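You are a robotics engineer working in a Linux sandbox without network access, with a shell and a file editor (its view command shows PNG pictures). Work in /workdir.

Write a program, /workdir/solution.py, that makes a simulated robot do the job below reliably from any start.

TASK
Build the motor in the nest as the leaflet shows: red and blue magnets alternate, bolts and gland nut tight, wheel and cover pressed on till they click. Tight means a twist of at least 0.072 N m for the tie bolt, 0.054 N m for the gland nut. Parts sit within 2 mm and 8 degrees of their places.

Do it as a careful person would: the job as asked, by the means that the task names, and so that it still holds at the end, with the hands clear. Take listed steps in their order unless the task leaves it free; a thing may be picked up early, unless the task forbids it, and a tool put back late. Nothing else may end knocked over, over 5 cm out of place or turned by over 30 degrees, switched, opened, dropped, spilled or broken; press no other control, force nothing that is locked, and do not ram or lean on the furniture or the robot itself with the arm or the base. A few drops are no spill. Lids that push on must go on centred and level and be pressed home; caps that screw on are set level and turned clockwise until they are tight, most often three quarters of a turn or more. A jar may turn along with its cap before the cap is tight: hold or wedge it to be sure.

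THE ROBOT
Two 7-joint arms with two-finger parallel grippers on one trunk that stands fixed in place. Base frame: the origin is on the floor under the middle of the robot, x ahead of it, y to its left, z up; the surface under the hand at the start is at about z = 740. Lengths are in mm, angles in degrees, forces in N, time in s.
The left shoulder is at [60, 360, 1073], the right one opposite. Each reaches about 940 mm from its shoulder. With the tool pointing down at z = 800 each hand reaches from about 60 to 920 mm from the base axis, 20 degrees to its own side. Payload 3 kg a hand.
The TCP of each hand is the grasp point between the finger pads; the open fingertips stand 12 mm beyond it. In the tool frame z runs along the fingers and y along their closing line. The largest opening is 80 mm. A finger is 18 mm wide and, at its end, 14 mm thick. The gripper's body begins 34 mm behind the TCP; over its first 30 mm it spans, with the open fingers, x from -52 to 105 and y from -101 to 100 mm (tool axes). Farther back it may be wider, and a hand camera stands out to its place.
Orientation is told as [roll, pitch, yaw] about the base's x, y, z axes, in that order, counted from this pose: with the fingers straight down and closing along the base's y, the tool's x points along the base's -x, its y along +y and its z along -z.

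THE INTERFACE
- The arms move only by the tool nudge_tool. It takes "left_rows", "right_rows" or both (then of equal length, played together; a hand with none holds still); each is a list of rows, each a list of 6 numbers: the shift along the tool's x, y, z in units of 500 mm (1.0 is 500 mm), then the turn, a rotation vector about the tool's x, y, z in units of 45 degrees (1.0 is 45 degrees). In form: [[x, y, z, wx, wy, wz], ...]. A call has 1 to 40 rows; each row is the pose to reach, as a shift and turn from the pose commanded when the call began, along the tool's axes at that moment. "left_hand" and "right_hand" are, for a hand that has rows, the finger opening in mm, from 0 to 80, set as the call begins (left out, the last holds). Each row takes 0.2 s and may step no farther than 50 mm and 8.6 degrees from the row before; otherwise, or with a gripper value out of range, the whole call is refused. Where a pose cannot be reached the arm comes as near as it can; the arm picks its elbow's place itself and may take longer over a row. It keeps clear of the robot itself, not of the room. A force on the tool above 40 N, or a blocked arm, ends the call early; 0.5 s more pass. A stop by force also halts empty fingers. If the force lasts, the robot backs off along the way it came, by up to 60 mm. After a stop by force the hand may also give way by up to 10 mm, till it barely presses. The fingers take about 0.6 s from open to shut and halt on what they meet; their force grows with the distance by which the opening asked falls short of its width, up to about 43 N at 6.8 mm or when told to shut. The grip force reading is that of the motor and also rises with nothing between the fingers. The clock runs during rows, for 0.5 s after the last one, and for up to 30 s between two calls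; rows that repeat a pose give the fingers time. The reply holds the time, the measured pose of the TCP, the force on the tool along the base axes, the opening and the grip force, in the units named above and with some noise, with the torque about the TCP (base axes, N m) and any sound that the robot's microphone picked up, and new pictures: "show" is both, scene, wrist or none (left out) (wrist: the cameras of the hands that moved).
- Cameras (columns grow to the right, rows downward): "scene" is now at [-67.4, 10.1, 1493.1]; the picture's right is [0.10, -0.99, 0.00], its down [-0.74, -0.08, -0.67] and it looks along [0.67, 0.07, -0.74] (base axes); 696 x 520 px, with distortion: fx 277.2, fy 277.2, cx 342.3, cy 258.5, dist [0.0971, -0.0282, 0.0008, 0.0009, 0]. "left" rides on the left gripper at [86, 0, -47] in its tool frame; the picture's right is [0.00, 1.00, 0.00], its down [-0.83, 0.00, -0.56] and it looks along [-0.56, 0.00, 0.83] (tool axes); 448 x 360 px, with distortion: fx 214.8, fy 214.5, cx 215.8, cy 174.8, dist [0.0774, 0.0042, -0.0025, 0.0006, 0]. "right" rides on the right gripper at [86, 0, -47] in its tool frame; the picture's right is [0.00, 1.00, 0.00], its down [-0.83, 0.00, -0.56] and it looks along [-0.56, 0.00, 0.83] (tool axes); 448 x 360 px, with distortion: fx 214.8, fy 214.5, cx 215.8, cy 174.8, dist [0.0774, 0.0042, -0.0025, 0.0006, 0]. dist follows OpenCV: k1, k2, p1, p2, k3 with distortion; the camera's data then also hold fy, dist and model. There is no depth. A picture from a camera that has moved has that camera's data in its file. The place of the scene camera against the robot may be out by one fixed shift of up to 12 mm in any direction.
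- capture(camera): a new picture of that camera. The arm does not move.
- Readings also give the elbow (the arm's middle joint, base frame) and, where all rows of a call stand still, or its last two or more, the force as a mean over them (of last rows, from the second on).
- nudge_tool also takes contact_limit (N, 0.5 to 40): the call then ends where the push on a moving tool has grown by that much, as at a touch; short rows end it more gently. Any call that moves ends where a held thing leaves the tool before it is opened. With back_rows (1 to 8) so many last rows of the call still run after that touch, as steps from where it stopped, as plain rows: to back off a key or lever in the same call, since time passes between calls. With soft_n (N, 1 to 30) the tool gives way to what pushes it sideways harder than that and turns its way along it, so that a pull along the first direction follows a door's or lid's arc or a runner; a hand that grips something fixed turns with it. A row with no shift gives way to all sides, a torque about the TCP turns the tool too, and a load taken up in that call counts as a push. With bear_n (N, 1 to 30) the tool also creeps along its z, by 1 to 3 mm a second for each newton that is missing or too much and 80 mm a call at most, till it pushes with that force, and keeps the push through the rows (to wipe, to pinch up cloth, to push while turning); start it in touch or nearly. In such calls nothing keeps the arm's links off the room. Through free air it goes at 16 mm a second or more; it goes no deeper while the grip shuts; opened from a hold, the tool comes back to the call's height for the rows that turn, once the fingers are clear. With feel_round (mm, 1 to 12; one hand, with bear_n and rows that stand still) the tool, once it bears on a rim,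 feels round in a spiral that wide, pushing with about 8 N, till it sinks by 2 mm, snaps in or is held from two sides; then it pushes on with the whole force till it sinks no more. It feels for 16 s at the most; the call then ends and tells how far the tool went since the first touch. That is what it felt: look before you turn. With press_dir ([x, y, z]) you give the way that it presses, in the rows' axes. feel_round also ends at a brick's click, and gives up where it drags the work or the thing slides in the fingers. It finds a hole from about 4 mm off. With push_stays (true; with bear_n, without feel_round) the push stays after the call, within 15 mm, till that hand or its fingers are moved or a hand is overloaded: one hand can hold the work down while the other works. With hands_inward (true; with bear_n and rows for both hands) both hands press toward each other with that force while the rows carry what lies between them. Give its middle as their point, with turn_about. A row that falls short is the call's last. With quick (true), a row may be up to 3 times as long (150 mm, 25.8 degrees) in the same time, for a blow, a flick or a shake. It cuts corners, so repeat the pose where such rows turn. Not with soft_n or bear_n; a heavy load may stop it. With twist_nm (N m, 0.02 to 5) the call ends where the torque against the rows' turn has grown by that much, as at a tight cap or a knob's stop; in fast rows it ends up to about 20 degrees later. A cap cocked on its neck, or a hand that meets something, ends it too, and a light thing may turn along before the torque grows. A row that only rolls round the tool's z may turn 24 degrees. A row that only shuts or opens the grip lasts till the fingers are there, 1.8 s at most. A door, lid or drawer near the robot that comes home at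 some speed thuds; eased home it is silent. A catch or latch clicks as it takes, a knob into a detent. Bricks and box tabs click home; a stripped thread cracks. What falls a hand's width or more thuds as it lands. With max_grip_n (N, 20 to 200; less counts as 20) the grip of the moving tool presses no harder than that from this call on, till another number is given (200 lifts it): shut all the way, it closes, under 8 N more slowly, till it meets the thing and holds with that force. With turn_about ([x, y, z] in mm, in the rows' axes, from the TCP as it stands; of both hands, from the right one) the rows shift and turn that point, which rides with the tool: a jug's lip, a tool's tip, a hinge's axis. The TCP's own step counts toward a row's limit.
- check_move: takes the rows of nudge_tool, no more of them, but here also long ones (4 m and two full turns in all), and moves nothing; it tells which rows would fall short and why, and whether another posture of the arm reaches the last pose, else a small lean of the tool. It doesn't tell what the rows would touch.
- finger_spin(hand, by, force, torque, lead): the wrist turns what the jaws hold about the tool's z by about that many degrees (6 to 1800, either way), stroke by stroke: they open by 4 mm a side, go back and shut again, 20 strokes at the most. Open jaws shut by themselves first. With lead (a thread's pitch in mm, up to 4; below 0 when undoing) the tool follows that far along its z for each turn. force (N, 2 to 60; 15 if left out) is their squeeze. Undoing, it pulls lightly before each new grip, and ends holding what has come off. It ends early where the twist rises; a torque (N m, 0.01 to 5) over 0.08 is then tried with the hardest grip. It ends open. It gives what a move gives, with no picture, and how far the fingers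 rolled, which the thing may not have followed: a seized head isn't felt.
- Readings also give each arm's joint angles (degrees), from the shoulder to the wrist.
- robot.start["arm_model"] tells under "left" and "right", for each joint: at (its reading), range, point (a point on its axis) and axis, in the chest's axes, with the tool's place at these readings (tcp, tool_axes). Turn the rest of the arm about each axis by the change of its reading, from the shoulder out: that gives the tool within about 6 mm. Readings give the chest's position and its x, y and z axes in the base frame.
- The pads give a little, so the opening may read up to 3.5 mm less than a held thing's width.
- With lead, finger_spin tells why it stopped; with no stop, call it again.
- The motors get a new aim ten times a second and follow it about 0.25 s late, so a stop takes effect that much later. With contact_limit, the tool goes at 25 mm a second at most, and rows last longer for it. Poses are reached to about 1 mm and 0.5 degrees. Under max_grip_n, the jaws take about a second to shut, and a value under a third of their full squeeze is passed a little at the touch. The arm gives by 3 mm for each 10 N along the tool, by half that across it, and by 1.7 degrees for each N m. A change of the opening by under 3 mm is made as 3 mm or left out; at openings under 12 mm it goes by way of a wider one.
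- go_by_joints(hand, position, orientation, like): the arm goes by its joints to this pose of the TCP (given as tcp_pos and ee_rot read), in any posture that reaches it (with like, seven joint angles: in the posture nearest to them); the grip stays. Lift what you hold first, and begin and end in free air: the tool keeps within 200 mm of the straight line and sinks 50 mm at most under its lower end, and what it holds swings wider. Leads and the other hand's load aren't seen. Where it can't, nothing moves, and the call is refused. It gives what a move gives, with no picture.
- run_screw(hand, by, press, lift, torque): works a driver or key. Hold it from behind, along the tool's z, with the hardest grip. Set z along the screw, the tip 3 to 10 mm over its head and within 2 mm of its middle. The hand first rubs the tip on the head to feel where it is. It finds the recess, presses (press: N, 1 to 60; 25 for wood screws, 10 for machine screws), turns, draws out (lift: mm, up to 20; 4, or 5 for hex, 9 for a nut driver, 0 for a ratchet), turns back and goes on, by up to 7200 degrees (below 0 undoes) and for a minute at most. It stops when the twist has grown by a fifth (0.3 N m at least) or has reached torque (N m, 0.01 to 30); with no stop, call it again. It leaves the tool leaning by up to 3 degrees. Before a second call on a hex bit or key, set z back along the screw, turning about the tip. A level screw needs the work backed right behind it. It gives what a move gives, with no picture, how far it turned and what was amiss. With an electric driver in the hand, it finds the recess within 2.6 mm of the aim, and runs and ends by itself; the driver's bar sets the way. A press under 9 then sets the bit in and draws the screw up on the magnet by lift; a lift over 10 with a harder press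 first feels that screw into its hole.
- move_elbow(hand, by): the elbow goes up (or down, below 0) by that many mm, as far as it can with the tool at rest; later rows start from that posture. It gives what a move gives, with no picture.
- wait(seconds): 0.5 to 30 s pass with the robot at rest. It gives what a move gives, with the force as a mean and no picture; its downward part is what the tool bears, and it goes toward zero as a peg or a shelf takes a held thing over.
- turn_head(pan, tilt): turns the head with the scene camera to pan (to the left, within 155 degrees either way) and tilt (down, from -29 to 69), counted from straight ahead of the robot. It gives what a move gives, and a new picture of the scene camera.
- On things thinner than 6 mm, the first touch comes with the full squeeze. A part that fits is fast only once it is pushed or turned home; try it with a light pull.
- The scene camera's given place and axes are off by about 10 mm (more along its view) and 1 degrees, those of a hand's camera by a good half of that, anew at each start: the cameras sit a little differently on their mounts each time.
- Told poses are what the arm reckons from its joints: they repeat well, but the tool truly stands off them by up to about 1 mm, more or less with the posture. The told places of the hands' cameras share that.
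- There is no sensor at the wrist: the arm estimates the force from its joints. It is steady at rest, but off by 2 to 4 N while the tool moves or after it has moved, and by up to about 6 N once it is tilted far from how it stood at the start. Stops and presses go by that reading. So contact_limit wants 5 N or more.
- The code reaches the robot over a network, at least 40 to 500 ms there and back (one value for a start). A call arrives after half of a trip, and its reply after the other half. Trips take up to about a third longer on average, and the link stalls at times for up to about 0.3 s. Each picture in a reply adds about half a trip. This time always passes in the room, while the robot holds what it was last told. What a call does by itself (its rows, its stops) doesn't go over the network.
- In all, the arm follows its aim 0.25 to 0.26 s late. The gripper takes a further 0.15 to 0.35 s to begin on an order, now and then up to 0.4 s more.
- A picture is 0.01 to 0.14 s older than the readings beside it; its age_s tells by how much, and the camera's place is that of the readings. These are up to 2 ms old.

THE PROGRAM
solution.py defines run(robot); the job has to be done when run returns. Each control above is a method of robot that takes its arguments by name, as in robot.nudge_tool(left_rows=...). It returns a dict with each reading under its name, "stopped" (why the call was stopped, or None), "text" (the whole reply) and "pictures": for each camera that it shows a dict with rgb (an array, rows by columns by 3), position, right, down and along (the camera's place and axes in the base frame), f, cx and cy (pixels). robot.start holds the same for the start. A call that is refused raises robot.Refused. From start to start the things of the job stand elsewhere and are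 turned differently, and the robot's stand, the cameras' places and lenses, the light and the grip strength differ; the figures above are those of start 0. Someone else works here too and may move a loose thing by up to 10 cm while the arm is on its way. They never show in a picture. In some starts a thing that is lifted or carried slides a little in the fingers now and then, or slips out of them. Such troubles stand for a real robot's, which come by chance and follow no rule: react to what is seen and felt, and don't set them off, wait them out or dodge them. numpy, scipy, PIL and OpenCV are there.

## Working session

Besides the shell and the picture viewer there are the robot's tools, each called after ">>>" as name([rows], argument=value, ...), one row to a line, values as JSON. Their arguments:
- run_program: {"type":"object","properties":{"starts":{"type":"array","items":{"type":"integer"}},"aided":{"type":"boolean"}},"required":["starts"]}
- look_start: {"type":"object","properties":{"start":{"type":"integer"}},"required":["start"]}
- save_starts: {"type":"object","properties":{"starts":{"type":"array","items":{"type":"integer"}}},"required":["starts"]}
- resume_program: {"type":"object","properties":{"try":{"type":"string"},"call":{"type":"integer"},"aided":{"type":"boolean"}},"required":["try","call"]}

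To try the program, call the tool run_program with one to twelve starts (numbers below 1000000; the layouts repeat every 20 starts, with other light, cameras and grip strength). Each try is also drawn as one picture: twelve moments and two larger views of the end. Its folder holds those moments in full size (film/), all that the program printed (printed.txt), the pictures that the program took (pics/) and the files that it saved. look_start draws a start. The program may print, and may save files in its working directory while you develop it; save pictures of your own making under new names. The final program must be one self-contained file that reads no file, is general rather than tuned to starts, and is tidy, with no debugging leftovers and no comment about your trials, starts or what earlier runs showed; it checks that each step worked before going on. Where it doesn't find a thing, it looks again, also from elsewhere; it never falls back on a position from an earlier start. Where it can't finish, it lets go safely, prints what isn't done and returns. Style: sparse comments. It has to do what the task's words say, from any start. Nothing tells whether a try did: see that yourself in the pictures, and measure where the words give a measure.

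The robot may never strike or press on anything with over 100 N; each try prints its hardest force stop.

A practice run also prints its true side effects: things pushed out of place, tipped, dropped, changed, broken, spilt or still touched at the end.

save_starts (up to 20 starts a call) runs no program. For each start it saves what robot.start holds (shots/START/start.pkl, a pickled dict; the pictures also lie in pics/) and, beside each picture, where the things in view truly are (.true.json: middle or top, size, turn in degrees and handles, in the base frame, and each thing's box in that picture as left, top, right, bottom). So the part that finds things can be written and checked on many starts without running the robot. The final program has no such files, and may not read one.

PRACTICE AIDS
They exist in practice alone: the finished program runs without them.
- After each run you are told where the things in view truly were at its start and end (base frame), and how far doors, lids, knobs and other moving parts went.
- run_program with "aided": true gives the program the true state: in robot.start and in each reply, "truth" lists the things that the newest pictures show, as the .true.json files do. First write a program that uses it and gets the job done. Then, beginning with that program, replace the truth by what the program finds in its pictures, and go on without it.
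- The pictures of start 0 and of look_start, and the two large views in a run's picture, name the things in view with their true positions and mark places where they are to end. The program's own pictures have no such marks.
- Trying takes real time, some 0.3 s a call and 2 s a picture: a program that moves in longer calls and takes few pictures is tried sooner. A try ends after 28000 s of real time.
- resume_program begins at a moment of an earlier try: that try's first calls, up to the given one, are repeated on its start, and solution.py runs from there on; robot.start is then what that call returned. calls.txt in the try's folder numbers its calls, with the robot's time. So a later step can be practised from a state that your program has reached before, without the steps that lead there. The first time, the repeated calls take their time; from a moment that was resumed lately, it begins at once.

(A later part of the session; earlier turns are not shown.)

```bash
cd /workdir/dev; cat v3_arm.py v4_bench.py
```

```text
# ---------------------------------------------------------------- arms

TABLE = 740.0
MOUNT = pose(85.8, 0, -47.3) @ pose(yaw=90, roll=-34.27)
WRIST_BACK, WRIST_OUT, UPPER_ARM, FOREARM, STRETCH = 207.0, 88.0, 326.6, 392.8, 712.0

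# The hand in the tool's frame.
PALM = Shape(Slab(box(22, 101), -64, -34), Slab(box(11, 20, -41), -64, -34), Slab(box(18, 16, 88), -75, -33),
             Slab(box(25, 8, 47), -80, -58))
CUFF = Shape(Slab(box(32, 103), -105, -64), Slab(box(11, 20, -41), -105, -64), Slab(Disc(50), -265, -105))
HAND_SKIN = np.vstack([PALM.skin(11), CUFF.skin(30)])


@functools.lru_cache(None)
def fingers(gap, grown=0.0):
    steps = ((9, 0, 14.6, 6, 12), (9, 0, 18, -6, 6), (9.5, 4, 21, -14, -6), (10.5, 4, 26, -34, -14))
    return Shape(*(Slab(box(a + grown, (outer - inner) / 2 + grown, 0, side * (gap + inner + outer) / 2), z0, z1 + grown / 2)
                   for side in (-1, 1) for a, inner, outer, z0, z1 in steps))


def hand_at(T, gap):
    return [(shape, T) for shape in (fingers(round(gap), 1.0), PALM, CUFF)]


def heading(T):
    return yaw_of(T @ DOWN)


def lean(T):
    return tilt_of(T @ DOWN)


class Trouble(Exception):
    """A step did not go as it should; it may be tried again."""


class Arm:
    """One arm. Its poses are in the frame that its camera's reported place defines."""

    def __init__(self, robot, side):
        self.robot, self.side = robot, side
        self.sign = 1 if side == "left" else -1
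        start = robot.start
        model = start["arm_model"][side]
        chest, axes = np.array(start["chest position"]), np.array(start["chest axes"])
        self.pivots, self.axes = chest + model["point"] @ axes, model["axis"] @ axes
        self.zero, self.limits, self.shoulder = np.array(model["at"]), np.array(model["range"]).T, self.pivots[0]
        self.end = pose(*chest + model["tcp"] @ axes)
        self.end[:3, :3] = Rotation.from_matrix((model["tool_axes"] @ axes).T).as_matrix()
        self.home = pose(360, self.sign * 380, 1090) @ DOWN
        self.fix, self.shift, self.bias = np.eye(4), np.zeros(3), np.zeros(3)
        self.part = self.grasp = self.hold = None
        self.clicks, self.cramped = 0, False
        self.read(start)
        self.aim = self.told.copy()
        self.opening = self.gap

    def read(self, reply):
        key = self.side + "_"
        roll, pitch, yaw = reply[key + "ee_rot"]
        self.told = pose(*reply[key + "tcp_pos"], yaw, roll, pitch) @ DOWN
        self.force = np.array(reply[key + "contact_force"], float)
        self.gap, self.joints = reply[key + "finger_gap"], np.array(reply[key + "joint angles"])
        self.reply = reply
        self.clicks += any("heard" in line and ("click" in line or "snap" in line) for line in reply["text"].splitlines())
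        return reply

    @property
    def tool(self):
        return shifted(self.told, *-self.bias)

    @property
    def target(self):
        return shifted(self.aim, *-self.bias)

    @property
    def load(self):
        """The pose of the part in the hand."""
        return self.tool @ inv(self.grasp)

    def chain(self, joints):
        """The tool's pose and the joints' pivots and axes at these angles."""
        turns = Rotation.from_rotvec(self.axes * (joints - self.zero)[:, None], degrees=True).as_matrix()
        T, pivots, axes = np.eye(4), [], []
        for turn, pivot, axis in zip(turns, self.pivots, self.axes):
            pivots.append(apply(T, pivot))
            axes.append(T[:3, :3] @ axis)
            T = T @ np.block([[turn, (pivot - turn @ pivot)[:, None]], [0, 0, 0, 1]])
        return T @ self.end, np.array(pivots), np.array(axes)

    def posture(self, T):
        """Joint angles for this pose with the elbow well up, or None."""
        joints = easy = np.array([-self.sign * self.bearing(T), 10, 0, 115, 0, 60, np.clip(self.swing(T), -190, 100)])
        stiff = 0.002 * np.array([0.3, 0.1, 2.0, 0.1, 0.5, 0.1, 0.02])
        for _ in range(40):
            now, pivots, axes = self.chain(joints)
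            J = np.vstack([np.radians(np.cross(axes, now[:3, 3] - pivots)).T, 4 * axes.T])
            error = np.r_[T[:3, 3] - now[:3, 3], 4 * untwist(T @ inv(now))[3:]]
            step = np.linalg.solve(J.T @ J + np.diag(stiff + 0.02), J.T @ error + stiff * (easy - joints))
            joints = np.clip(joints + step / max(1, np.abs(step).max() / 25), self.limits[0] + 6, self.limits[1] - 6)
            if np.abs(step).max() < 0.3:
                break
        return joints if np.linalg.norm(error) < 3 else None

    def bearing(self, T):
        return np.degrees(np.arctan2(T[..., 1, 3] - self.shoulder[1], T[..., 0, 3] - self.shoulder[0]))

    def swing(self, T):
        """The last joint's angle for this pose, about: it can go from -209 to 119."""
        return wrap(self.sign * (heading(T) - self.bearing(T)) + 45) - 45

    def wrist(self, T):
        axis = T[..., :3, 2]
        centre = T[..., :3, 3] - WRIST_BACK * axis
        back = self.shoulder - centre
        return centre + WRIST_OUT * unit(back - (back * axis).sum(-1, keepdims=True) * axis)

    def stretch(self, T):
        return np.linalg.norm(self.wrist(T) - self.shoulder, axis=-1)

    def bend(self, T):
        """The sixth joint's angle for this pose with the elbow up, about: it can go down to -33."""
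        d, axis = self.wrist(T) - self.shoulder, T[..., :3, 2]
        far, out = np.linalg.norm(d, axis=-1), np.hypot(d[..., 0], d[..., 1])
        forearm = np.arctan2(out, d[..., 2]) + np.arccos(np.clip((FOREARM ** 2 + far ** 2 - UPPER_ARM ** 2) / (2 * FOREARM * far), -1, 1))
        return wrap(np.degrees(np.arctan2((axis * d)[..., :2].sum(-1) / out, axis[..., 2]) - forearm) - 12.1)

    def strain(self, T):
        """How awkward the pose is for this arm; endless where it is out of reach."""
        stretch, swing, across = self.stretch(T), np.abs(self.swing(T) + 45), -self.sign * T[..., 1, 3]
        cost = (0.4 * np.maximum(0, stretch - 690) + 0.004 * stretch + 0.015 * np.abs(self.swing(T))
                + 0.1 * np.maximum(0, swing - 128) + 0.02 * np.maximum(0, across))
        free = (across < 110 + 0.6 * np.maximum(0, T[..., 0, 3] - 430)) & (self.bend(T) > -28)
        return np.where((stretch > 195) & (stretch < STRETCH) & (swing < 152) & free, cost, np.inf)

    def body(self, poses):
        """Points on the hand and under the wrist and forearm."""
        poses = np.asarray(poses)
        wrist = self.wrist(poses)
        back = unit(self.shoulder - wrist)
        side = np.cross(back, UP)
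        under = [wrist + back * b + side * s + UP * (z + 0.25 * b) for b in (0, 50, 100, 150)
                 for s, z in ((-85, -30), (-55, -55), (-25, -65), (0, -65), (25, -65), (55, -55), (85, -30))]
        return np.concatenate([spread(poses, HAND_SKIN), np.stack(under, 1)], 1)

    def drawn_in(self, T, spare=4.0):
        """The pose, moved level toward the shoulder as far as the reach demands."""
        back = unit(np.r_[self.shoulder[:2] - T[:2, 3], 0])
        for _ in range(3):
            T = shifted(T, *back * max(0.0, self.stretch(T) - STRETCH + spare))
        return T

    def leaned(self, T, pivot, spare=6.0):
        """The pose, leaned about the pivot toward the shoulder as far as the reach demands."""
        axis = unit(np.cross(UP, self.shoulder - pivot))
        for angle in np.arange(0, 45, 0.5):
            P = about(pivot, axis * angle) @ T
            if self.stretch(P) < STRETCH - spare:
                break
        return P

    def between(self, A, B, step=40.0, turn=7.5):
        """Poses from A to B, turning the way that the wrist allows."""
        spin = self.sign * (self.swing(B) - self.swing(A)) + self.bearing(B) - self.bearing(A)
        lean_a, lean_b = (untwist(pose(yaw=-heading(T)) @ T @ DOWN)[3:] for T in (A, B))
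        if abs(wrap(spin)) < 12:
            spin = wrap(spin)
        angle = abs(spin) * (1 + np.radians(max(lean(A), lean(B))) / 3) + np.linalg.norm(lean_b - lean_a)
        n = int(max(1, np.ceil(np.linalg.norm(B[:3, 3] - A[:3, 3]) / step), np.ceil(angle / turn)))
        return [pose(*A[:3, 3] + s * (B[:3, 3] - A[:3, 3]), heading(A) + s * spin)
                @ twist(np.r_[0, 0, 0, lean_a + s * (lean_b - lean_a)]) @ DOWN for s in np.arange(1, n + 1) / n]

    def rows(self, poses):
        steps = [untwist(inv(self.aim) @ shifted(T, *self.bias)) for T in poses]
        return [[float(v) for v in np.r_[s[:3] / 500, s[3:] / 45]] for s in steps]

    def reaches(self, *poses):
        """Whether the robot can go through these poses from where it stands."""
        way = [P for A, B in zip((self.target, *poses), poses) for P in self.between(A, B, 250, 50)]
        return "short" not in self.robot.check_move(**{self.side + "_rows": self.rows(way)})["text"]

    def call(self, name, **arguments):
        """A control that leaves the arm where it has come to."""
        try:
            reply = self.read(getattr(self.robot, name)(hand=self.side, **arguments))
        except self.robot.Refused:
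            self.read(self.robot.wait(seconds=0.5))
            raise
        finally:
            self.aim = self.told.copy()
        self.check_hold()
        return reply

    def play(self, poses, gap=None, rest=0, show=False, **options):
        """Runs through the poses; returns the reason if the arm was stopped on the way."""
        poses = [shifted(T, *self.bias) for T in poses]
        poses += [poses[-1]] * rest
        if gap is not None:
            self.opening = options[self.side + "_hand"] = float(np.clip(gap, 0, 80))
        stopped = None
        while poses and not stopped:
            steps = [untwist(inv(self.aim) @ T) for T in poses[:40]]
            n = next((i for i, s in enumerate(steps) if np.linalg.norm(s[3:]) > 120), len(steps))
            if show and n == len(poses):
                options["show"] = "wrist"
            options[self.side + "_rows"] = [[float(v) for v in np.r_[s[:3] / 500, s[3:] / 45]] for s in steps[:n]]
            stopped = self.read(self.robot.nudge_tool(**options))["stopped"]
            options.pop(self.side + "_hand", None)
            self.aim, poses = poses[n - 1], poses[n:]
            miss = untwist(inv(self.aim) @ self.told)
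            if not stopped and (np.linalg.norm(miss[:3]) > 16 or np.linalg.norm(miss[3:]) > 8) and "bear_n" not in options:
                stopped, self.cramped = "fell short", True
        if stopped or "bear_n" in options:
            self.aim = self.told.copy()
        elif rest >= 2 and np.linalg.norm(self.force) < 5 and "contact_limit" not in options:
            self.aim = self.aim @ twist(miss * (0.8, 0.8, 0.8, 0.5, 0.5, 0.5))
        self.check_hold()
        return stopped

    def check_hold(self):
        if self.part and (self.gap < max(1.0, 0.3 * self.hold.width) or "left the tool" in (self.reply["stopped"] or "")):
            part, self.part = self.part, None
            part.pose, part.lost = self.load, True
            raise Trouble(f"the {part.name} slipped out of the {self.side} hand")

    def move(self, T, step=40.0, **options):
        return self.play(self.between(self.target, T, step), **options)

    def swing_to(self, T):
        """Goes to T by the joints, which also puts the elbow up again."""
        goal = shifted(T, *self.bias)
        angles = Rotation.from_matrix((goal @ DOWN)[:3, :3]).as_euler("xyz", degrees=True)
        like, self.cramped = self.posture(T), False
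        return self.call("go_by_joints", position=goal[:3, 3].tolist(), orientation=angles.tolist(),
                         **({} if like is None else {"like": like.tolist()}))["stopped"]

    def lift_elbow(self):
        """Brings the elbow up again where it has drifted to a side."""
        pivots = self.chain(self.joints)[1]
        axis, out = unit(pivots[5] - pivots[0]), pivots[3] - pivots[0]
        out -= axis * (out @ axis)
        droop, aim = np.linalg.norm(out) * np.hypot(*axis[:2]) - out[2], self.aim
        if droop > (40 if self.part else 12):
            self.call("move_elbow", by=float(droop))
            self.aim = aim

    def grip(self, gap, rest=3, **options):
        return self.play([self.target], gap=gap, rest=rest, **options)

    def bear(self, force, rest, **options):
        """Pushes straight down with that force."""
        way = {"press_dir": (-self.aim[2, :3]).tolist()} if lean(self.aim) > 2 else {}
        return self.play([self.target], rest=rest, bear_n=force, **way, **options)

    def view(self):
        """The picture that came with the last reply, or a new one."""
        if self.side not in (self.reply.get("pictures") or {}):
            self.play([self.target], rest=2, show=True)
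        view = View(self.reply["pictures"][self.side], self.fix, self.shift)
        view.tool = view.told @ inv(MOUNT)
        view.blockers = [(fingers(round(self.gap), 1.0), view.tool)]
        self.bias += 0.7 * (self.told[:3, 3] - view.tool[:3, 3] - self.bias)
        return view


# ---------------------------------------------------------------- moving about the bench

class Bench:
    """What is known to stand where, and moves that keep clear of it."""

    def __init__(self, robot):
        self.robot = robot
        self.arms = [Arm(robot, "left"), Arm(robot, "right")]
        self.parts = kit()
        self.nest = self.leaflet = None

    def other(self, arm):
        return self.arms[arm is self.arms[0]]

    def things(self, *without):
        return [(shape, self.nest) for shape in FIXTURES] + [
            (p.shape, p.pose) for p in self.parts.values() if p.pose is not None and p not in without]

    def props(self):
        return [(PROPS, self.nest), (LEAFLET, self.nest @ pose(180) if self.leaflet is None else self.leaflet)]

    def around(self, point, *without):
        return [(shape, T) for shape, T in self.things(*without) if shape.distance(apply(inv(T), point)) < 130]

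    def goal(self, part):
        """Where the part belongs, judged from the part that it goes onto."""
        T = self.nest @ part.seat
        if part.onto:
            base = self.parts[part.onto]
            seat = self.nest @ base.seat
            turn = yaw_of(inv(seat) @ base.pose)
            B = base.pose @ pose(yaw=-turn + (wrap(turn, base.period) if base.period else 0))
            T = shifted(B, z=seat[2, 3] - B[2, 3]) @ inv(base.seat) @ part.seat
        return T

    def rise(self, points, side, above, *without):
        """How far each set of points has to rise to clear all things by these margins."""
        x, y, z = np.moveaxis(points, -1, 0)
        need = TABLE + above - z
        low, high = points.min((0, 1)), points.max((0, 1))
        for shape, T in self.things(*without) + self.props() + [(WALLS, self.nest)]:
            for slab in shape.slabs:
                corners = apply(T, slab.points)
                a, b = corners.min(0) - side, corners.max(0) + (side, side, above)
                if (b < low).any() or (a[:2] > high[:2]).any():
                    continue
                near = (z < b[2]) & (x > a[0]) & (x < b[0]) & (y > a[1]) & (y < b[1])
                if near.any():
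                    near[near] = hull(corners).outside(points[near]) < side
                    need[near] = np.maximum(need[near], b[2] - z[near])
        return need.max(-1)

    def bulk(self, arm, poses, gap):
        """Points on the hand, its fingers and its load at these poses."""
        points = [fingers(round(gap)).skin(8)]
        if arm.part:
            points.append(apply(inv(arm.grasp), arm.part.shape.skin(8)))
        return np.concatenate([arm.body(poses), spread(poses, np.vstack(points))], 1)

    def route(self, arm, T, gap):
        """Rows that go up, across and down to T; a load is carried no higher than it must be."""
        A = arm.target
        line = np.array([A] + arm.between(A, T, 10.0, 2.5))
        floor = 25 if arm.part or apart(A, T) < 130 else 135
        poses, z = line, line[:, 2, 3].copy()
        if arm.part and apart(A, T) > 60:
            z[1:-1] = z.min()
        along = np.linspace(0, max(apart(A, T), 4.0 * len(line)), len(line))
        fall = np.maximum(0, np.abs(along[:, None] - along) - 20)
        for _ in range(3):
            poses = np.array([arm.drawn_in(shifted(P, z=h - P[2, 3]), 0) for P, h in zip(line, z)])
            points = self.bulk(arm, poses, gap)
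            need = np.maximum(self.rise(points, 12, 14), TABLE + floor - points[..., 2].min(1))
            if arm.part:
                need = np.maximum(need, self.rise(spread(poses @ inv(arm.grasp), arm.part.shape.points), 28, 20))
            z = ((z + np.maximum(need, 0))[None] - fall).max(1)
            z = np.minimum(np.maximum.accumulate(z), np.maximum.accumulate(z[::-1])[::-1])
            if need.max() < 1:
                break
        if z.max() > max(TABLE + 480, A[2, 3] + 1, T[2, 3] + 1):
            raise Trouble(f"the {arm.side} hand has no free way")
        poses = [arm.drawn_in(shifted(P, z=h - P[2, 3]), 0) for P, h in zip(line, z)]
        step = 30.0 if arm.part else 45.0
        rows = arm.between(A, poses[0], step / 2) + poses[:1] if z[0] > A[2, 3] + 1 else [A]
        for P, following in zip(poses, poses[1:] + [None]):
            jump = following is not None and untwist(inv(rows[-1]) @ following)
            if following is None or np.linalg.norm(jump[:3]) > step or np.linalg.norm(jump[3:]) > 7.7:
                rows += arm.between(rows[-1], P, 48.0, 8.4)
        return rows + (poses[-1:] * 2 + arm.between(poses[-1], T, step / 2) if z[-1] > T[2, 3] + 1 else [T])

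    def travel(self, arm, T, gap=None, **options):
        arm.lift_elbow()
        rows = self.route(arm, T, max(arm.gap, gap or 0))
        if gap is not None and gap > arm.opening + 1:
            rows = self.clear_first(arm, rows, gap)
        stopped = arm.play(rows, gap=gap, **options)
        if stopped:
            raise Trouble(f"the {arm.side} arm was stopped on its way ({stopped})")

    def clear_first(self, arm, rows, gap):
        """Plays the rows up to where the fingers have room to open that far, and returns the rest."""
        tight = self.rise(spread([arm.target] + rows, fingers(round(gap)).skin(8)), 4, 4) > 0
        n = min(int(np.argmin(tight)), len(rows) - 1)
        if n:
            arm.play(rows[:n])
        return rows[n:]

    def stand_back(self):
        for arm in self.arms:
            arm.move(shifted(arm.target, z=max(0, 1085 - arm.target[2, 3])), gap=80)
            arm.swing_to(arm.home)

    def send_home(self, arm):
        hang = max(0, apply(inv(arm.grasp), arm.part.shape.points)[:, 2].max() - 12) if arm.part else 0
        home = shifted(arm.home, z=hang)
        if arm.cramped or np.abs(untwist(inv(home) @ arm.tool)).max() > 20:
            if arm.target[2, 3] < 1040 + hang:
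                above = arm.drawn_in(pose(*arm.target[:2, 3], 1060 + hang, heading(arm.target)) @ DOWN, 15)
                if arm.play(self.route(arm, above, arm.gap)):
                    arm.move(shifted(arm.target, z=above[2, 3] - arm.target[2, 3]))
            if arm.tool[2, 3] < 1020 + hang:
                raise Trouble(f"the {arm.side} arm cannot get clear")
            arm.swing_to(home)

    def look(self, arm, T, gap=None):
        if arm.cramped or abs(arm.joints[2]) > 70:
            self.send_home(arm)
        self.travel(arm, T, gap, rest=3, show=True)
        return arm.view()

    def viewpoint(self, arm, point, facing, height=115.0, slant=22.0, *without):
        """A free pose in reach from which the camera sees the point from about that direction and height."""
        poses, costs, things = [], [], self.around(point, *without)
        for turn, extra, less in itertools.product((0, 25, -25, 50, -50, 90, -90), (0, 25, 55, 100, 160), (0, 16)):
            h = height + extra
            ahead = MOUNT[0, 3] - h * np.tan(np.radians(slant - less))
            T = arm.leaned(pose(*point, facing + turn) @ pose(ahead, 0, h + MOUNT[2, 3]) @ DOWN, point)
            poses.append(T)
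            costs.append(0.6 * abs(turn) + 0.4 * extra + 0.5 * less + 0.3 * lean(T) + 0.5 * arm.strain(T))
        costs = np.where(self.rise(self.bulk(arm, poses, 80), 15, 16) > 0, np.inf, costs)
        order = [i for i in np.argsort(costs) if np.isfinite(costs[i])]
        if not order:
            raise Trouble(f"the {arm.side} hand cannot get a view")
        open_ones = (i for i in order if unhidden(np.array([point]), (poses[i] @ MOUNT)[:3, 3], things)[0])
        return poses[next(open_ones, order[0])]

    def sideways(self, arm, T):
        """The direction square to the pose's that leaves the wrist most room."""
        return heading(T) - arm.sign * 90 * np.sign(arm.swing(T) + 45)
```

```bash
cd /workdir/dev; cat v5_sight.py
```

```text
# ---------------------------------------------------------------- seeing

LEVELS = (2, 4.5, 7, 10, 14, *range(18, 160, 4))


def attitudes(part, cloud, upright):
    """The turns in which to try the part on a cloud."""
    period = part.plug[1] if part.plug else part.period
    level = [pose(yaw=a) for a in range(0, period or 1, 10)]
    if upright:
        return level
    offsets = cloud - cloud.mean(0)
    x, y, z = np.linalg.eigh(offsets.T @ offsets)[1][:, -1]
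    along, slope = np.degrees(np.arctan2(y, x)), np.degrees(np.arccos(np.clip(z, -1, 1)))
    axes = [(along + a, 90) for a in range(0, 180 if part.flips else 360, 12)] + [(along, slope), (along + 180, 180 - slope)]
    axes += [(a, tilt) for a in range(0, 360, 30) for tilt in ((25, 55) if part.flips else (25, 55, 125, 155))]
    turns = [pose(yaw=a, pitch=tilt) @ pose(yaw=spin) for a, tilt in axes
             for spin in range(0, period or 1, 90 if tilt == 90 or period > 90 else 30)]
    return turns + level + ([] if part.flips else [R @ pose(roll=180) for R in level])


class Sight(Bench):
    def find_nest(self):
        """A first place for the nest, from the pale fixtures on the green mat in the scene camera's picture."""
        g = lattice(450, 6.0)
        tops = np.max([np.where(s.outline.outside(g) < -3, s.z1, 0) for shape in FIXTURES for s in shape.slabs], 0)
        gap = np.min([s.outline.outside(g) for shape in FIXTURES for s in shape.slabs], 0)
        pale, green = (g + tops[:, None] * UP)[tops > 0][::4], g[(gap > 8) & (gap < 30) & (g[:, 0] < 60)][::8]
        shifts = lattice(260, 5.0) + (640, 50, TABLE)
        for pan, tilt in ((0, 48), (12, 42), (-12, 54)):
            view = View(self.robot.turn_head(pan=pan, tilt=tilt)["pictures"]["scene"])
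            red = view.tint[..., 0] - np.median(sample(view.tint[..., 0], view.project(shifts[None, ::7])))
            red, found = np.clip(red / 0.25, 0, 1), []
            for yaw in range(-12, 13, 3):
                on, off = (sample(red, view.project(shifts[:, None] + apply(pose(yaw=yaw), p))).mean(1) for p in (pale, green))
                found.append(((on - off).max(), *shifts[(on - off).argmax()], yaw))
            score, *place = max(found)
            if score > 0.45:
                return pose(*place)
        raise Trouble("the nest is not in sight")

    def find_leaflet(self, views):
        """Its foot is where none of the views shows the mat."""
        step, g = 4.0, lattice(520, 4.0)
        bare = np.zeros(len(g), bool)
        for view in views:
            uv = view.project(apply(self.nest, g))
            mat = np.median(view.tint[view.tint[..., 0] < np.percentile(view.tint[..., 0], 25)], 0)
            bare |= (np.linalg.norm(sample(view.tint, uv) - mat, axis=-1) < 0.12) & view.within(uv)
        bare = bare.reshape(261, 261).T.astype(np.float32)
        inside, outside = (box(200 + d, 210 + d, 200).rim(12)[0] for d in (-4, 4))
        shifts, found = lattice(200, step)[:, :2] + (220, 0), []
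        for yaw in range(-30, 31, 2):
            a, b = (sample(bare, (shifts[:, None] + p[p[:, 0] < 120] @ pose(yaw=yaw)[:2, :2].T) / step + 130).mean(1)
                    for p in (outside, inside))
            found.append(((a - b).max(), *shifts[(a - b).argmax()], 0, yaw))
        score, *place = max(found)
        if score > 0.4:
            self.leaflet = self.nest @ pose(*place)

    def on_bench(self, points):
        x, y, _ = np.moveaxis(apply(inv(self.nest), points), -1, 0)
        return (x > -335) & (x < 400) & (np.abs(y) < 628)

    def strangers(self, view):
        """For each pixel: 1 where something unknown shows, -1 on the bare mat or a bare fixture, 0 where it is not told."""
        fixtures = [(shape, self.nest) for shape in FIXTURES]
        known = view.outline(self.things()[len(FIXTURES):] + view.blockers + self.props(), 2)
        known |= view.outline([(NEST_PLATE, self.nest)], 2) & ~view.outline([(Shape(NEST.slabs[1]), self.nest)], -2)
        near, within = view.outline(fixtures, 3), view.outline(fixtures, -2) & ~known
        uv = np.mgrid[:view.size[1]:4, :view.size[0]:4][::-1].transpose(1, 2, 0) + 1.5
        known |= ~np.kron(self.on_bench(view.on_level(uv, TABLE)).reshape(uv.shape[:2]), np.ones((4, 4), bool))
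        bare = ~known & ~near
        mat = np.median(view.tint[bare], 0) if bare.sum() > 3000 else np.array([-0.25, -0.2])
        pale = np.median(view.tint[within], 0) - mat if within.sum() > 300 else np.array([0.3, -0.07])
        off = view.tint - mat
        off -= (near * np.clip(off @ pale / (pale @ pale), 0, 1.1))[..., None] * pale
        return np.where(known, 0, np.where(np.linalg.norm(off, axis=2) > 0.135, 1, -1)).astype(np.int8)

    def lumps(self, views, centre, span, step, heights):
        """Clouds of points, largest first, at which the views agree that something unknown stands."""
        points = lattice(span, step, heights) + (*centre[:2], TABLE)
        masks = [cv2.dilate(self.strangers(view).astype(np.float32), np.ones((2, 2))) for view in views]

        def votes(q):
            return np.array([sample(mask, uv) * view.within(uv) for mask, view, uv in
                             ((m, v, v.project(q)) for m, v in zip(masks, views))])

        kept = np.concatenate([(votes(q) > 0.4).sum(0) >= 2 for q in np.array_split(points, 20)]) & self.on_bench(points)
        things = self.things() + self.props()
        for shape, T in things:
            kept[kept] = shape.distance(apply(inv(T), points[kept])) > 1
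        q = points[kept]
        vote = votes(q)
        for row, view in zip(vote, views):
            row[row != 0] *= unhidden(q[row != 0], view.camera[:3, 3], things)
        kept[kept] = (vote > 0.4).sum(0) >= 2 + 3 * (vote < -0.6).sum(0)
        side = int(np.sqrt(len(points) / len(heights)))
        labels, count = ndimage.label(kept.reshape(side, side, -1), np.ones((3, 3, 3)))
        clouds = [points[kept][labels.ravel()[kept] == i + 1] for i in range(count)]
        return sorted(clouds, key=len, reverse=True)

    def overview(self, arm, height=300):
        """Pictures of this arm's half of the bench."""
        self.send_home(self.other(arm))
        views = []
        for x, y, turn in ((-200, 130, 0), (-200, 400, 0), (60, 420, 0), (80, 130, 0), (-30, 330, -90), (-30, 250, 90)):
            T = pose(*apply(self.nest, (x, arm.sign * y, height)), turn * arm.sign) @ DOWN
            views.append(self.look(arm, arm.drawn_in(T, 12), 80))
        return views

    def calibrate(self, arm):
        """Finds how the hand's camera sits, and the nest as this arm sees it; returns an overview."""
        self.send_home(self.other(arm))
        views = []
        for turn, height, ahead, tip in ((0, 230, -60, 0), (0, 160, -15, 0), (95, 160, -15, 0), (-80, 160, -15, 0),
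                                         (-80, 175, -15, 20), (-80, 175, -15, -18), (-170, 160, -15, 0), (-170, 215, 20, 0)):
            centre = pose(*self.nest[:2, 3], TABLE + 40, arm.bearing(self.nest) + arm.sign * turn)
            views.append(self.look(arm, arm.drawn_in(centre @ pose(pitch=tip) @ pose(ahead, 0, height - 40) @ DOWN), 80))
            if len(views) == 1 and arm is self.arms[0]:
                self.nest = scan(views, NEST, [self.nest], lattice(66, 2.0), blur=1.6)[0][1]
        marks = np.array([(0, 0, 40), (40, 40, 40), (-40, 40, 40), (0, -40, 40)])
        seen = [view.project(apply(scan([view], NEST, [self.nest], lattice(26, 2.0), blur=1.6)[0][1], marks)) for view in views]
        sigma = np.array([6, 6, 6, 0.8, 0.8, 0.8, 20, 20, 0.7, 3])

        def place(x, view):
            return inv(view.told @ twist(x[:6])) @ self.nest @ pose(*x[6:])

        def misfit(x):
            return np.concatenate([(v.pixels(apply(place(x, v), marks)) - uv).ravel() / 2 for v, uv in zip(views, seen)]
                                  + [x / sigma])

        first = least_squares(misfit, np.zeros(10), loss="cauchy").x
        first = refine(views, NEST, place, np.zeros(10), sigma / 4, (), (7, 5, 4, 3, 2), first, 0.15).x
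        overview = self.overview(arm)
        fit = refine(views + overview, NEST, place, np.zeros(10), sigma / 4, (), (3, 2, 1.5, 1.5), first, 0.15)
        if fit.score < 0.4:
            raise Trouble(f"the {arm.side} camera could not be checked against the nest")
        arm.fix, found = twist(fit.x[:6]), self.nest @ pose(*fit.x[6:])
        if arm is self.arms[0]:
            self.nest = shifted(found, z=TABLE - found[2, 3])
        change = self.nest[:3, 3] - found[:3, 3]
        arm.shift, arm.bias = arm.shift + change, arm.bias - change
        for view in overview:
            view.correct(arm.fix, change)
        return overview

    def look_round(self, point, height, count, *without):
        """Views of the point from up to four sides, by the arm that is best placed."""
        arm = min(self.arms, key=lambda a: np.linalg.norm(a.shoulder - point) + 0.15 * np.linalg.norm(a.tool[:3, 3] - point))
        self.send_home(self.other(arm))
        facing = arm.bearing(pose(*point))
        return [self.look(arm, self.viewpoint(arm, point, facing + arm.sign * turn, height, 22, *without), 80)
                for turn in ((0, -90, -170, 85) if count < 4 else (85, 0, -90, -170))[:count]]

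    def recognise(self, part, views, cloud, upright):
        """The pose at the cloud in which the part matches the views best."""
        centre, others = cloud.mean(0), self.around(cloud.mean(0), part)
        poses = np.array([pose(*centre) @ R @ pose(*-part.shape.middle) for R in attitudes(part, cloud, upright)])
        poses[:, 2, 3] += TABLE - spread(poses, part.shape.points)[..., 2].min(1)
        ups = self.rise(spread(poses, part.shape.skin(6)), -2, 0, part)
        poses = [*poses, *(shifted(T, z=up) for T, up in zip(poses, ups) if up > 1.5)]
        found = [T for _, T in scan(views, part.shape, poses, lattice(24 if upright else 10, 1.5), others)]
        resting = [T for T in found if abs(wrap(tilt_of(T), 90)) < 0.5][:2 if upright else 6]
        fits = [settle(views, part.shape, T, (2, 2, 0.2, 0.6, 0.6, 5), others) for T in resting]
        for T in [] if upright else found[:6]:
            fits.append(settle(views, part.shape, T, (2, 2, 2, 8, 8, 8), others, windows=(5, 4, 3, 2, 1.5, 1.5)))
            fits[-1].score -= 0.06
        most = max(1, *(fit.count for fit in fits))
        for fit in fits:
            skin = apply(fit.pose, part.shape.skin(4))
            buried = np.any([skin[:, 2] < TABLE - 3] + [shape.distance(apply(inv(T), skin)) < -2 for shape, T in others], 0)
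            fit.score = min(fit.score, 0.3 + (fit.score - 0.3) * fit.count / most) - buried.mean()
        best = max(fits, key=lambda fit: fit.score)
        told = np.concatenate([self.strangers(view)[view.outline([(part.shape, best.pose)])] for view in views])
        best.score *= min(1, 3 * (told > 0).sum() / max(30, (told != 0).sum()))
        return best

    def examine(self, cloud):
        """Views from close by of a thing that may lie anyhow, and its cloud as they show it."""
        for _ in range(2):
            centre = cloud.mean(0)
            views = self.look_round(centre, 150, 3)
            cloud = max(self.lumps(views, centre, 90, 2.5, LEVELS) or [cloud],
                        key=lambda near: np.exp(-np.linalg.norm(near - centre, axis=1) / 15).sum())
            if np.linalg.norm(cloud.mean(0) - centre) < 25:
                break
        return views, cloud

    def identify(self, parts, clouds, views, upright):
        """Looks at one cloud after another till each of the parts has turned up; returns those that have not."""
        fits, best = [], []
        for cloud in clouds:
            try:
                close, cloud = (self.look_round(np.r_[cloud.mean(0)[:2], TABLE + 15], 200, 2), cloud) if upright else self.examine(cloud)
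            except Trouble:
                continue
            fits.append([(self.recognise(part, close, cloud, upright), close) for part in parts])
            scores = np.array([[fit.score for fit, _ in row] for row in fits])
            best = [(parts[j], *fits[i][j]) for i, j in zip(*linear_sum_assignment(scores, True)) if scores[i, j] > 0.36]
            if len(best) == len(parts) and min(fit.score for _, fit, _ in best) > 0.5:
                break
        for part, fit, _ in best:
            part.pose, part.lost = fit.pose, False
        for part, _, close in best:
            if part.plug:
                part.oriented = upright
                part.oriented = self.orient(part, close + views)
        return [part for part in parts if part.pose is None or part.lost]

    def orient(self, part, views):
        """Turns the part's pose to where its white connector shows; false if the views do not tell."""
        middle, period = part.plug
        spot = np.array([(0, y, z) for y in (-4, 0, 4) for z in (-2, 2)]) + middle
        others = [(Shape(part.shape.slabs[0]), part.pose), *self.around(part.middle, part)]
        flips = [np.eye(4), part.flip][:1 + (part.shape is STATOR and not part.oriented)]

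        def shine(T):
            rgb = np.vstack([view.colours(apply(T, spot), others, view.image) for view in views])
            return max(1.0, np.median(2 * rgb[:, 0] - rgb[:, 1])) if len(rgb) > 3 else 0.0

        faces = sorted((max((part.pose @ pose(yaw=turn) @ F for F in flips), key=shine) for turn in range(0, 360, period)), key=shine)
        least, *_, second, first = map(shine, faces)
        sure = first > (1.25 * second + 4 if least else 1.8 * second + 10)
        if sure:
            part.pose = faces[-1]
        return sure

    def redness(self, views, points):
        """Well over 0 where these points look red, well under 0 where they look blue."""
        tints = np.vstack([view.colours(points, (), view.tint) for view in views])
        return float(np.median(tints @ (1, -1))) if len(tints) else 0.0

    def in_slot(self, magnet, views):
        """Whether the magnet's end shows in its colour, flush with the rotor."""
        rotor = self.parts["rotor"].pose
        grey = apply(rotor, [(*c, 77.3) for d in (8, 9, 10) for c in corners(d)])
        end = apply(self.goal(magnet), [(x, 0, 30.3) for x in range(-3, 4)])
        views = [view for view in views if unhidden(end[3:4], view.camera[:3, 3], [(Shape(*ROTOR.slabs[-2:]), rotor)])[0]]
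        return bool(views) and (self.redness(views, end) - self.redness(views, grey) - 0.05) * magnet.colour > 0.25

    def follow(self, part, views, others):
        """Corrects the pose of a part in the motor, which may have been pushed or turned a little."""
        turns = [part.pose @ pose(yaw=a) for a in (range(-21, 22, 3) if part.shape is ROTOR else (0,))]
        found = scan(views, part.shape, turns, lattice(1, 0.5), others)
        T = max(found, key=lambda f: f[0] - 0.001 * abs(yaw_of(inv(part.pose) @ f[1])))[1]
        T = settle(views, part.shape, T, (0.4, 0.4, 0.3, 0.5, 0.5, 2), others, windows=(3, 2, 1.5, 1.5)).pose
        part.pose = shifted(T, z=part.pose[2, 3] - T[2, 3])

    def survey(self):
        self.stand_back()
        self.nest = self.find_nest()
        views = [view for arm in self.arms for view in self.calibrate(arm)]
        self.find_leaflet(views)
        for part in self.parts.values():
            part.pose = None if part.home is None else self.nest @ part.home
        missing = [part for part in self.parts.values() if part.pose is None]
        for height in (None, 340, 270):
            views = [view for arm in self.arms for view in self.overview(arm, height)] if height else views
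            clouds = self.lumps(views, self.nest[:3, 3], 640, 4, (3, 9, 16, 26, 40, 56, 72))[:len(missing) + 5]
            clouds[:len(missing)] = sorted(clouds[:len(missing)], key=lambda cloud: cloud[0, 1])
            missing = self.identify(missing, clouds, views, height != 270)
            if not missing:
                return
        raise Trouble(f"the {missing[0].name} was not found")

    def find(self, part):
        """Looks for a lost part: round where it was last, then all over the bench."""
        last = part.pose
        middle = apply(last, part.shape.middle)
        try:
            views = self.look_round(np.r_[middle[:2], TABLE + 20], 210, 4, part)
            for place in (part.seat, part.home):
                part.pose = last if place is None else self.goal(part) if place is part.seat else self.nest @ place
                slotted = part.shape is MAGNET and place is part.seat
                if place is not None and np.linalg.norm((part.middle - middle)[:2]) < 70 and (
                        self.in_slot(part, views) if slotted else self.confirm(part, views, 3, 0.5)):
                    part.lost = False
                    return
            for span, step, height in ((150, 2.5, 0), (640, 4, 300), (640, 4, 260)):
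                part.pose = None
                if height:
                    views = [view for arm in self.arms for view in self.overview(arm, height)]
                clouds = self.lumps(views, self.nest[:3, 3] if height else middle, span, step,
                                    LEVELS[:5] + LEVELS[5:21:2] if height else LEVELS)
                if not self.identify([part], clouds[:5], views, False):
                    return
        finally:
            part.pose = last if part.lost else part.pose
        raise Trouble(f"the {part.name} was not found")

    def face(self, part):
        """The point of the part to aim the camera at."""
        points = apply(part.pose, part.shape.points)
        return np.r_[part.middle[:2], max(part.middle[2], points[:, 2].max() - 20)]

    def confirm(self, part, views, span, least=0.3, keep=False):
        """Corrects the part's pose from the views, unless it is to be kept; false if they do not show it within the span."""
        others = self.around(part.middle, part)
        turns = (-6, -3, 0, 3, 6) if part.period and part.shape.radius > 20 and span > 3 else (0,)
        T = scan(views, part.shape, [part.pose @ pose(yaw=a) for a in turns], lattice(span, 1.0), others)[0][1]
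        fit = settle(views, part.shape, T, (1.5, 1.5, 0.5, 0.6, 0.6, 3), others, windows=(3, 2, 1.5, 1.5))
        if fit.score > least and not keep:
            part.pose = fit.pose
        return fit.score > least

    def check_grasp(self, arm, view, doubt=False):
        """Corrects the grasp for what the part has moved in the fingers; false if the view does not show it there."""
        shape, others = arm.part.shape, self.around(arm.load[:3, 3])

        def fitted(grasp, sigma):
            fit = refine([view], shape, lambda x, _: inv(view.camera) @ view.tool @ twist(x) @ inv(grasp), np.zeros(6), sigma,
                         others, (3, 2, 1.5, 1.5), slack=0.15)
            fit.pose = grasp @ inv(twist(fit.x))
            return fit

        tight, pads = (0.25, 0.3, 1.0, 0.7, 1.2, 0.5), lattice(8, 4)[:, [0, 2, 1]] + (0, 0, 3.5)
        fits = [fitted(arm.grasp, tight)]
        if doubt or fits[0].score < 0.4:
            for pitches, aside, most, sigma in ((range(-45, 46, 3), 12, 6, (1, 0.3, 1, 0.7, 2, 0.5)), ((0,), 0, 1, tight)):
                turns = [view.tool @ pose(pitch=a) @ inv(arm.grasp) for a in pitches]
                slides = np.array([(x, 0, z) for x in range(-aside, aside + 1) for z in range(-5, 32)]) @ view.tool[:3, :3].T
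                grasps = [inv(T) @ view.tool for _, T in scan([view], shape, turns, slides, others)[:most]]
                fits += [fitted(G, sigma) for G in grasps if shape.distance(apply(G, pads)).min() < 0.5]

        def worth(fit):
            moved = untwist(inv(arm.grasp) @ fit.pose)
            price = 0.06 * (fit is not fits[0]) + 0.02 * min(4, abs(moved[0])) + 0.001 * abs(moved[4])
            return fit.score * min(1, fit.count / max(1, fits[0].count)) ** 0.5 - price

        best = max(fits, key=worth)
        old, new = (apply(inv(G), shape.points) for G in (arm.grasp, best.pose))
        moved = (np.linalg.norm(new - old, axis=1) > 1 + 0.008 * np.linalg.norm(old, axis=1)).any()
        if worth(best) > 0.25 and (moved or doubt):
            arm.grasp = best.pose
        self.verdict = best, fits[1:]
        return worth(best) > 0.25
```

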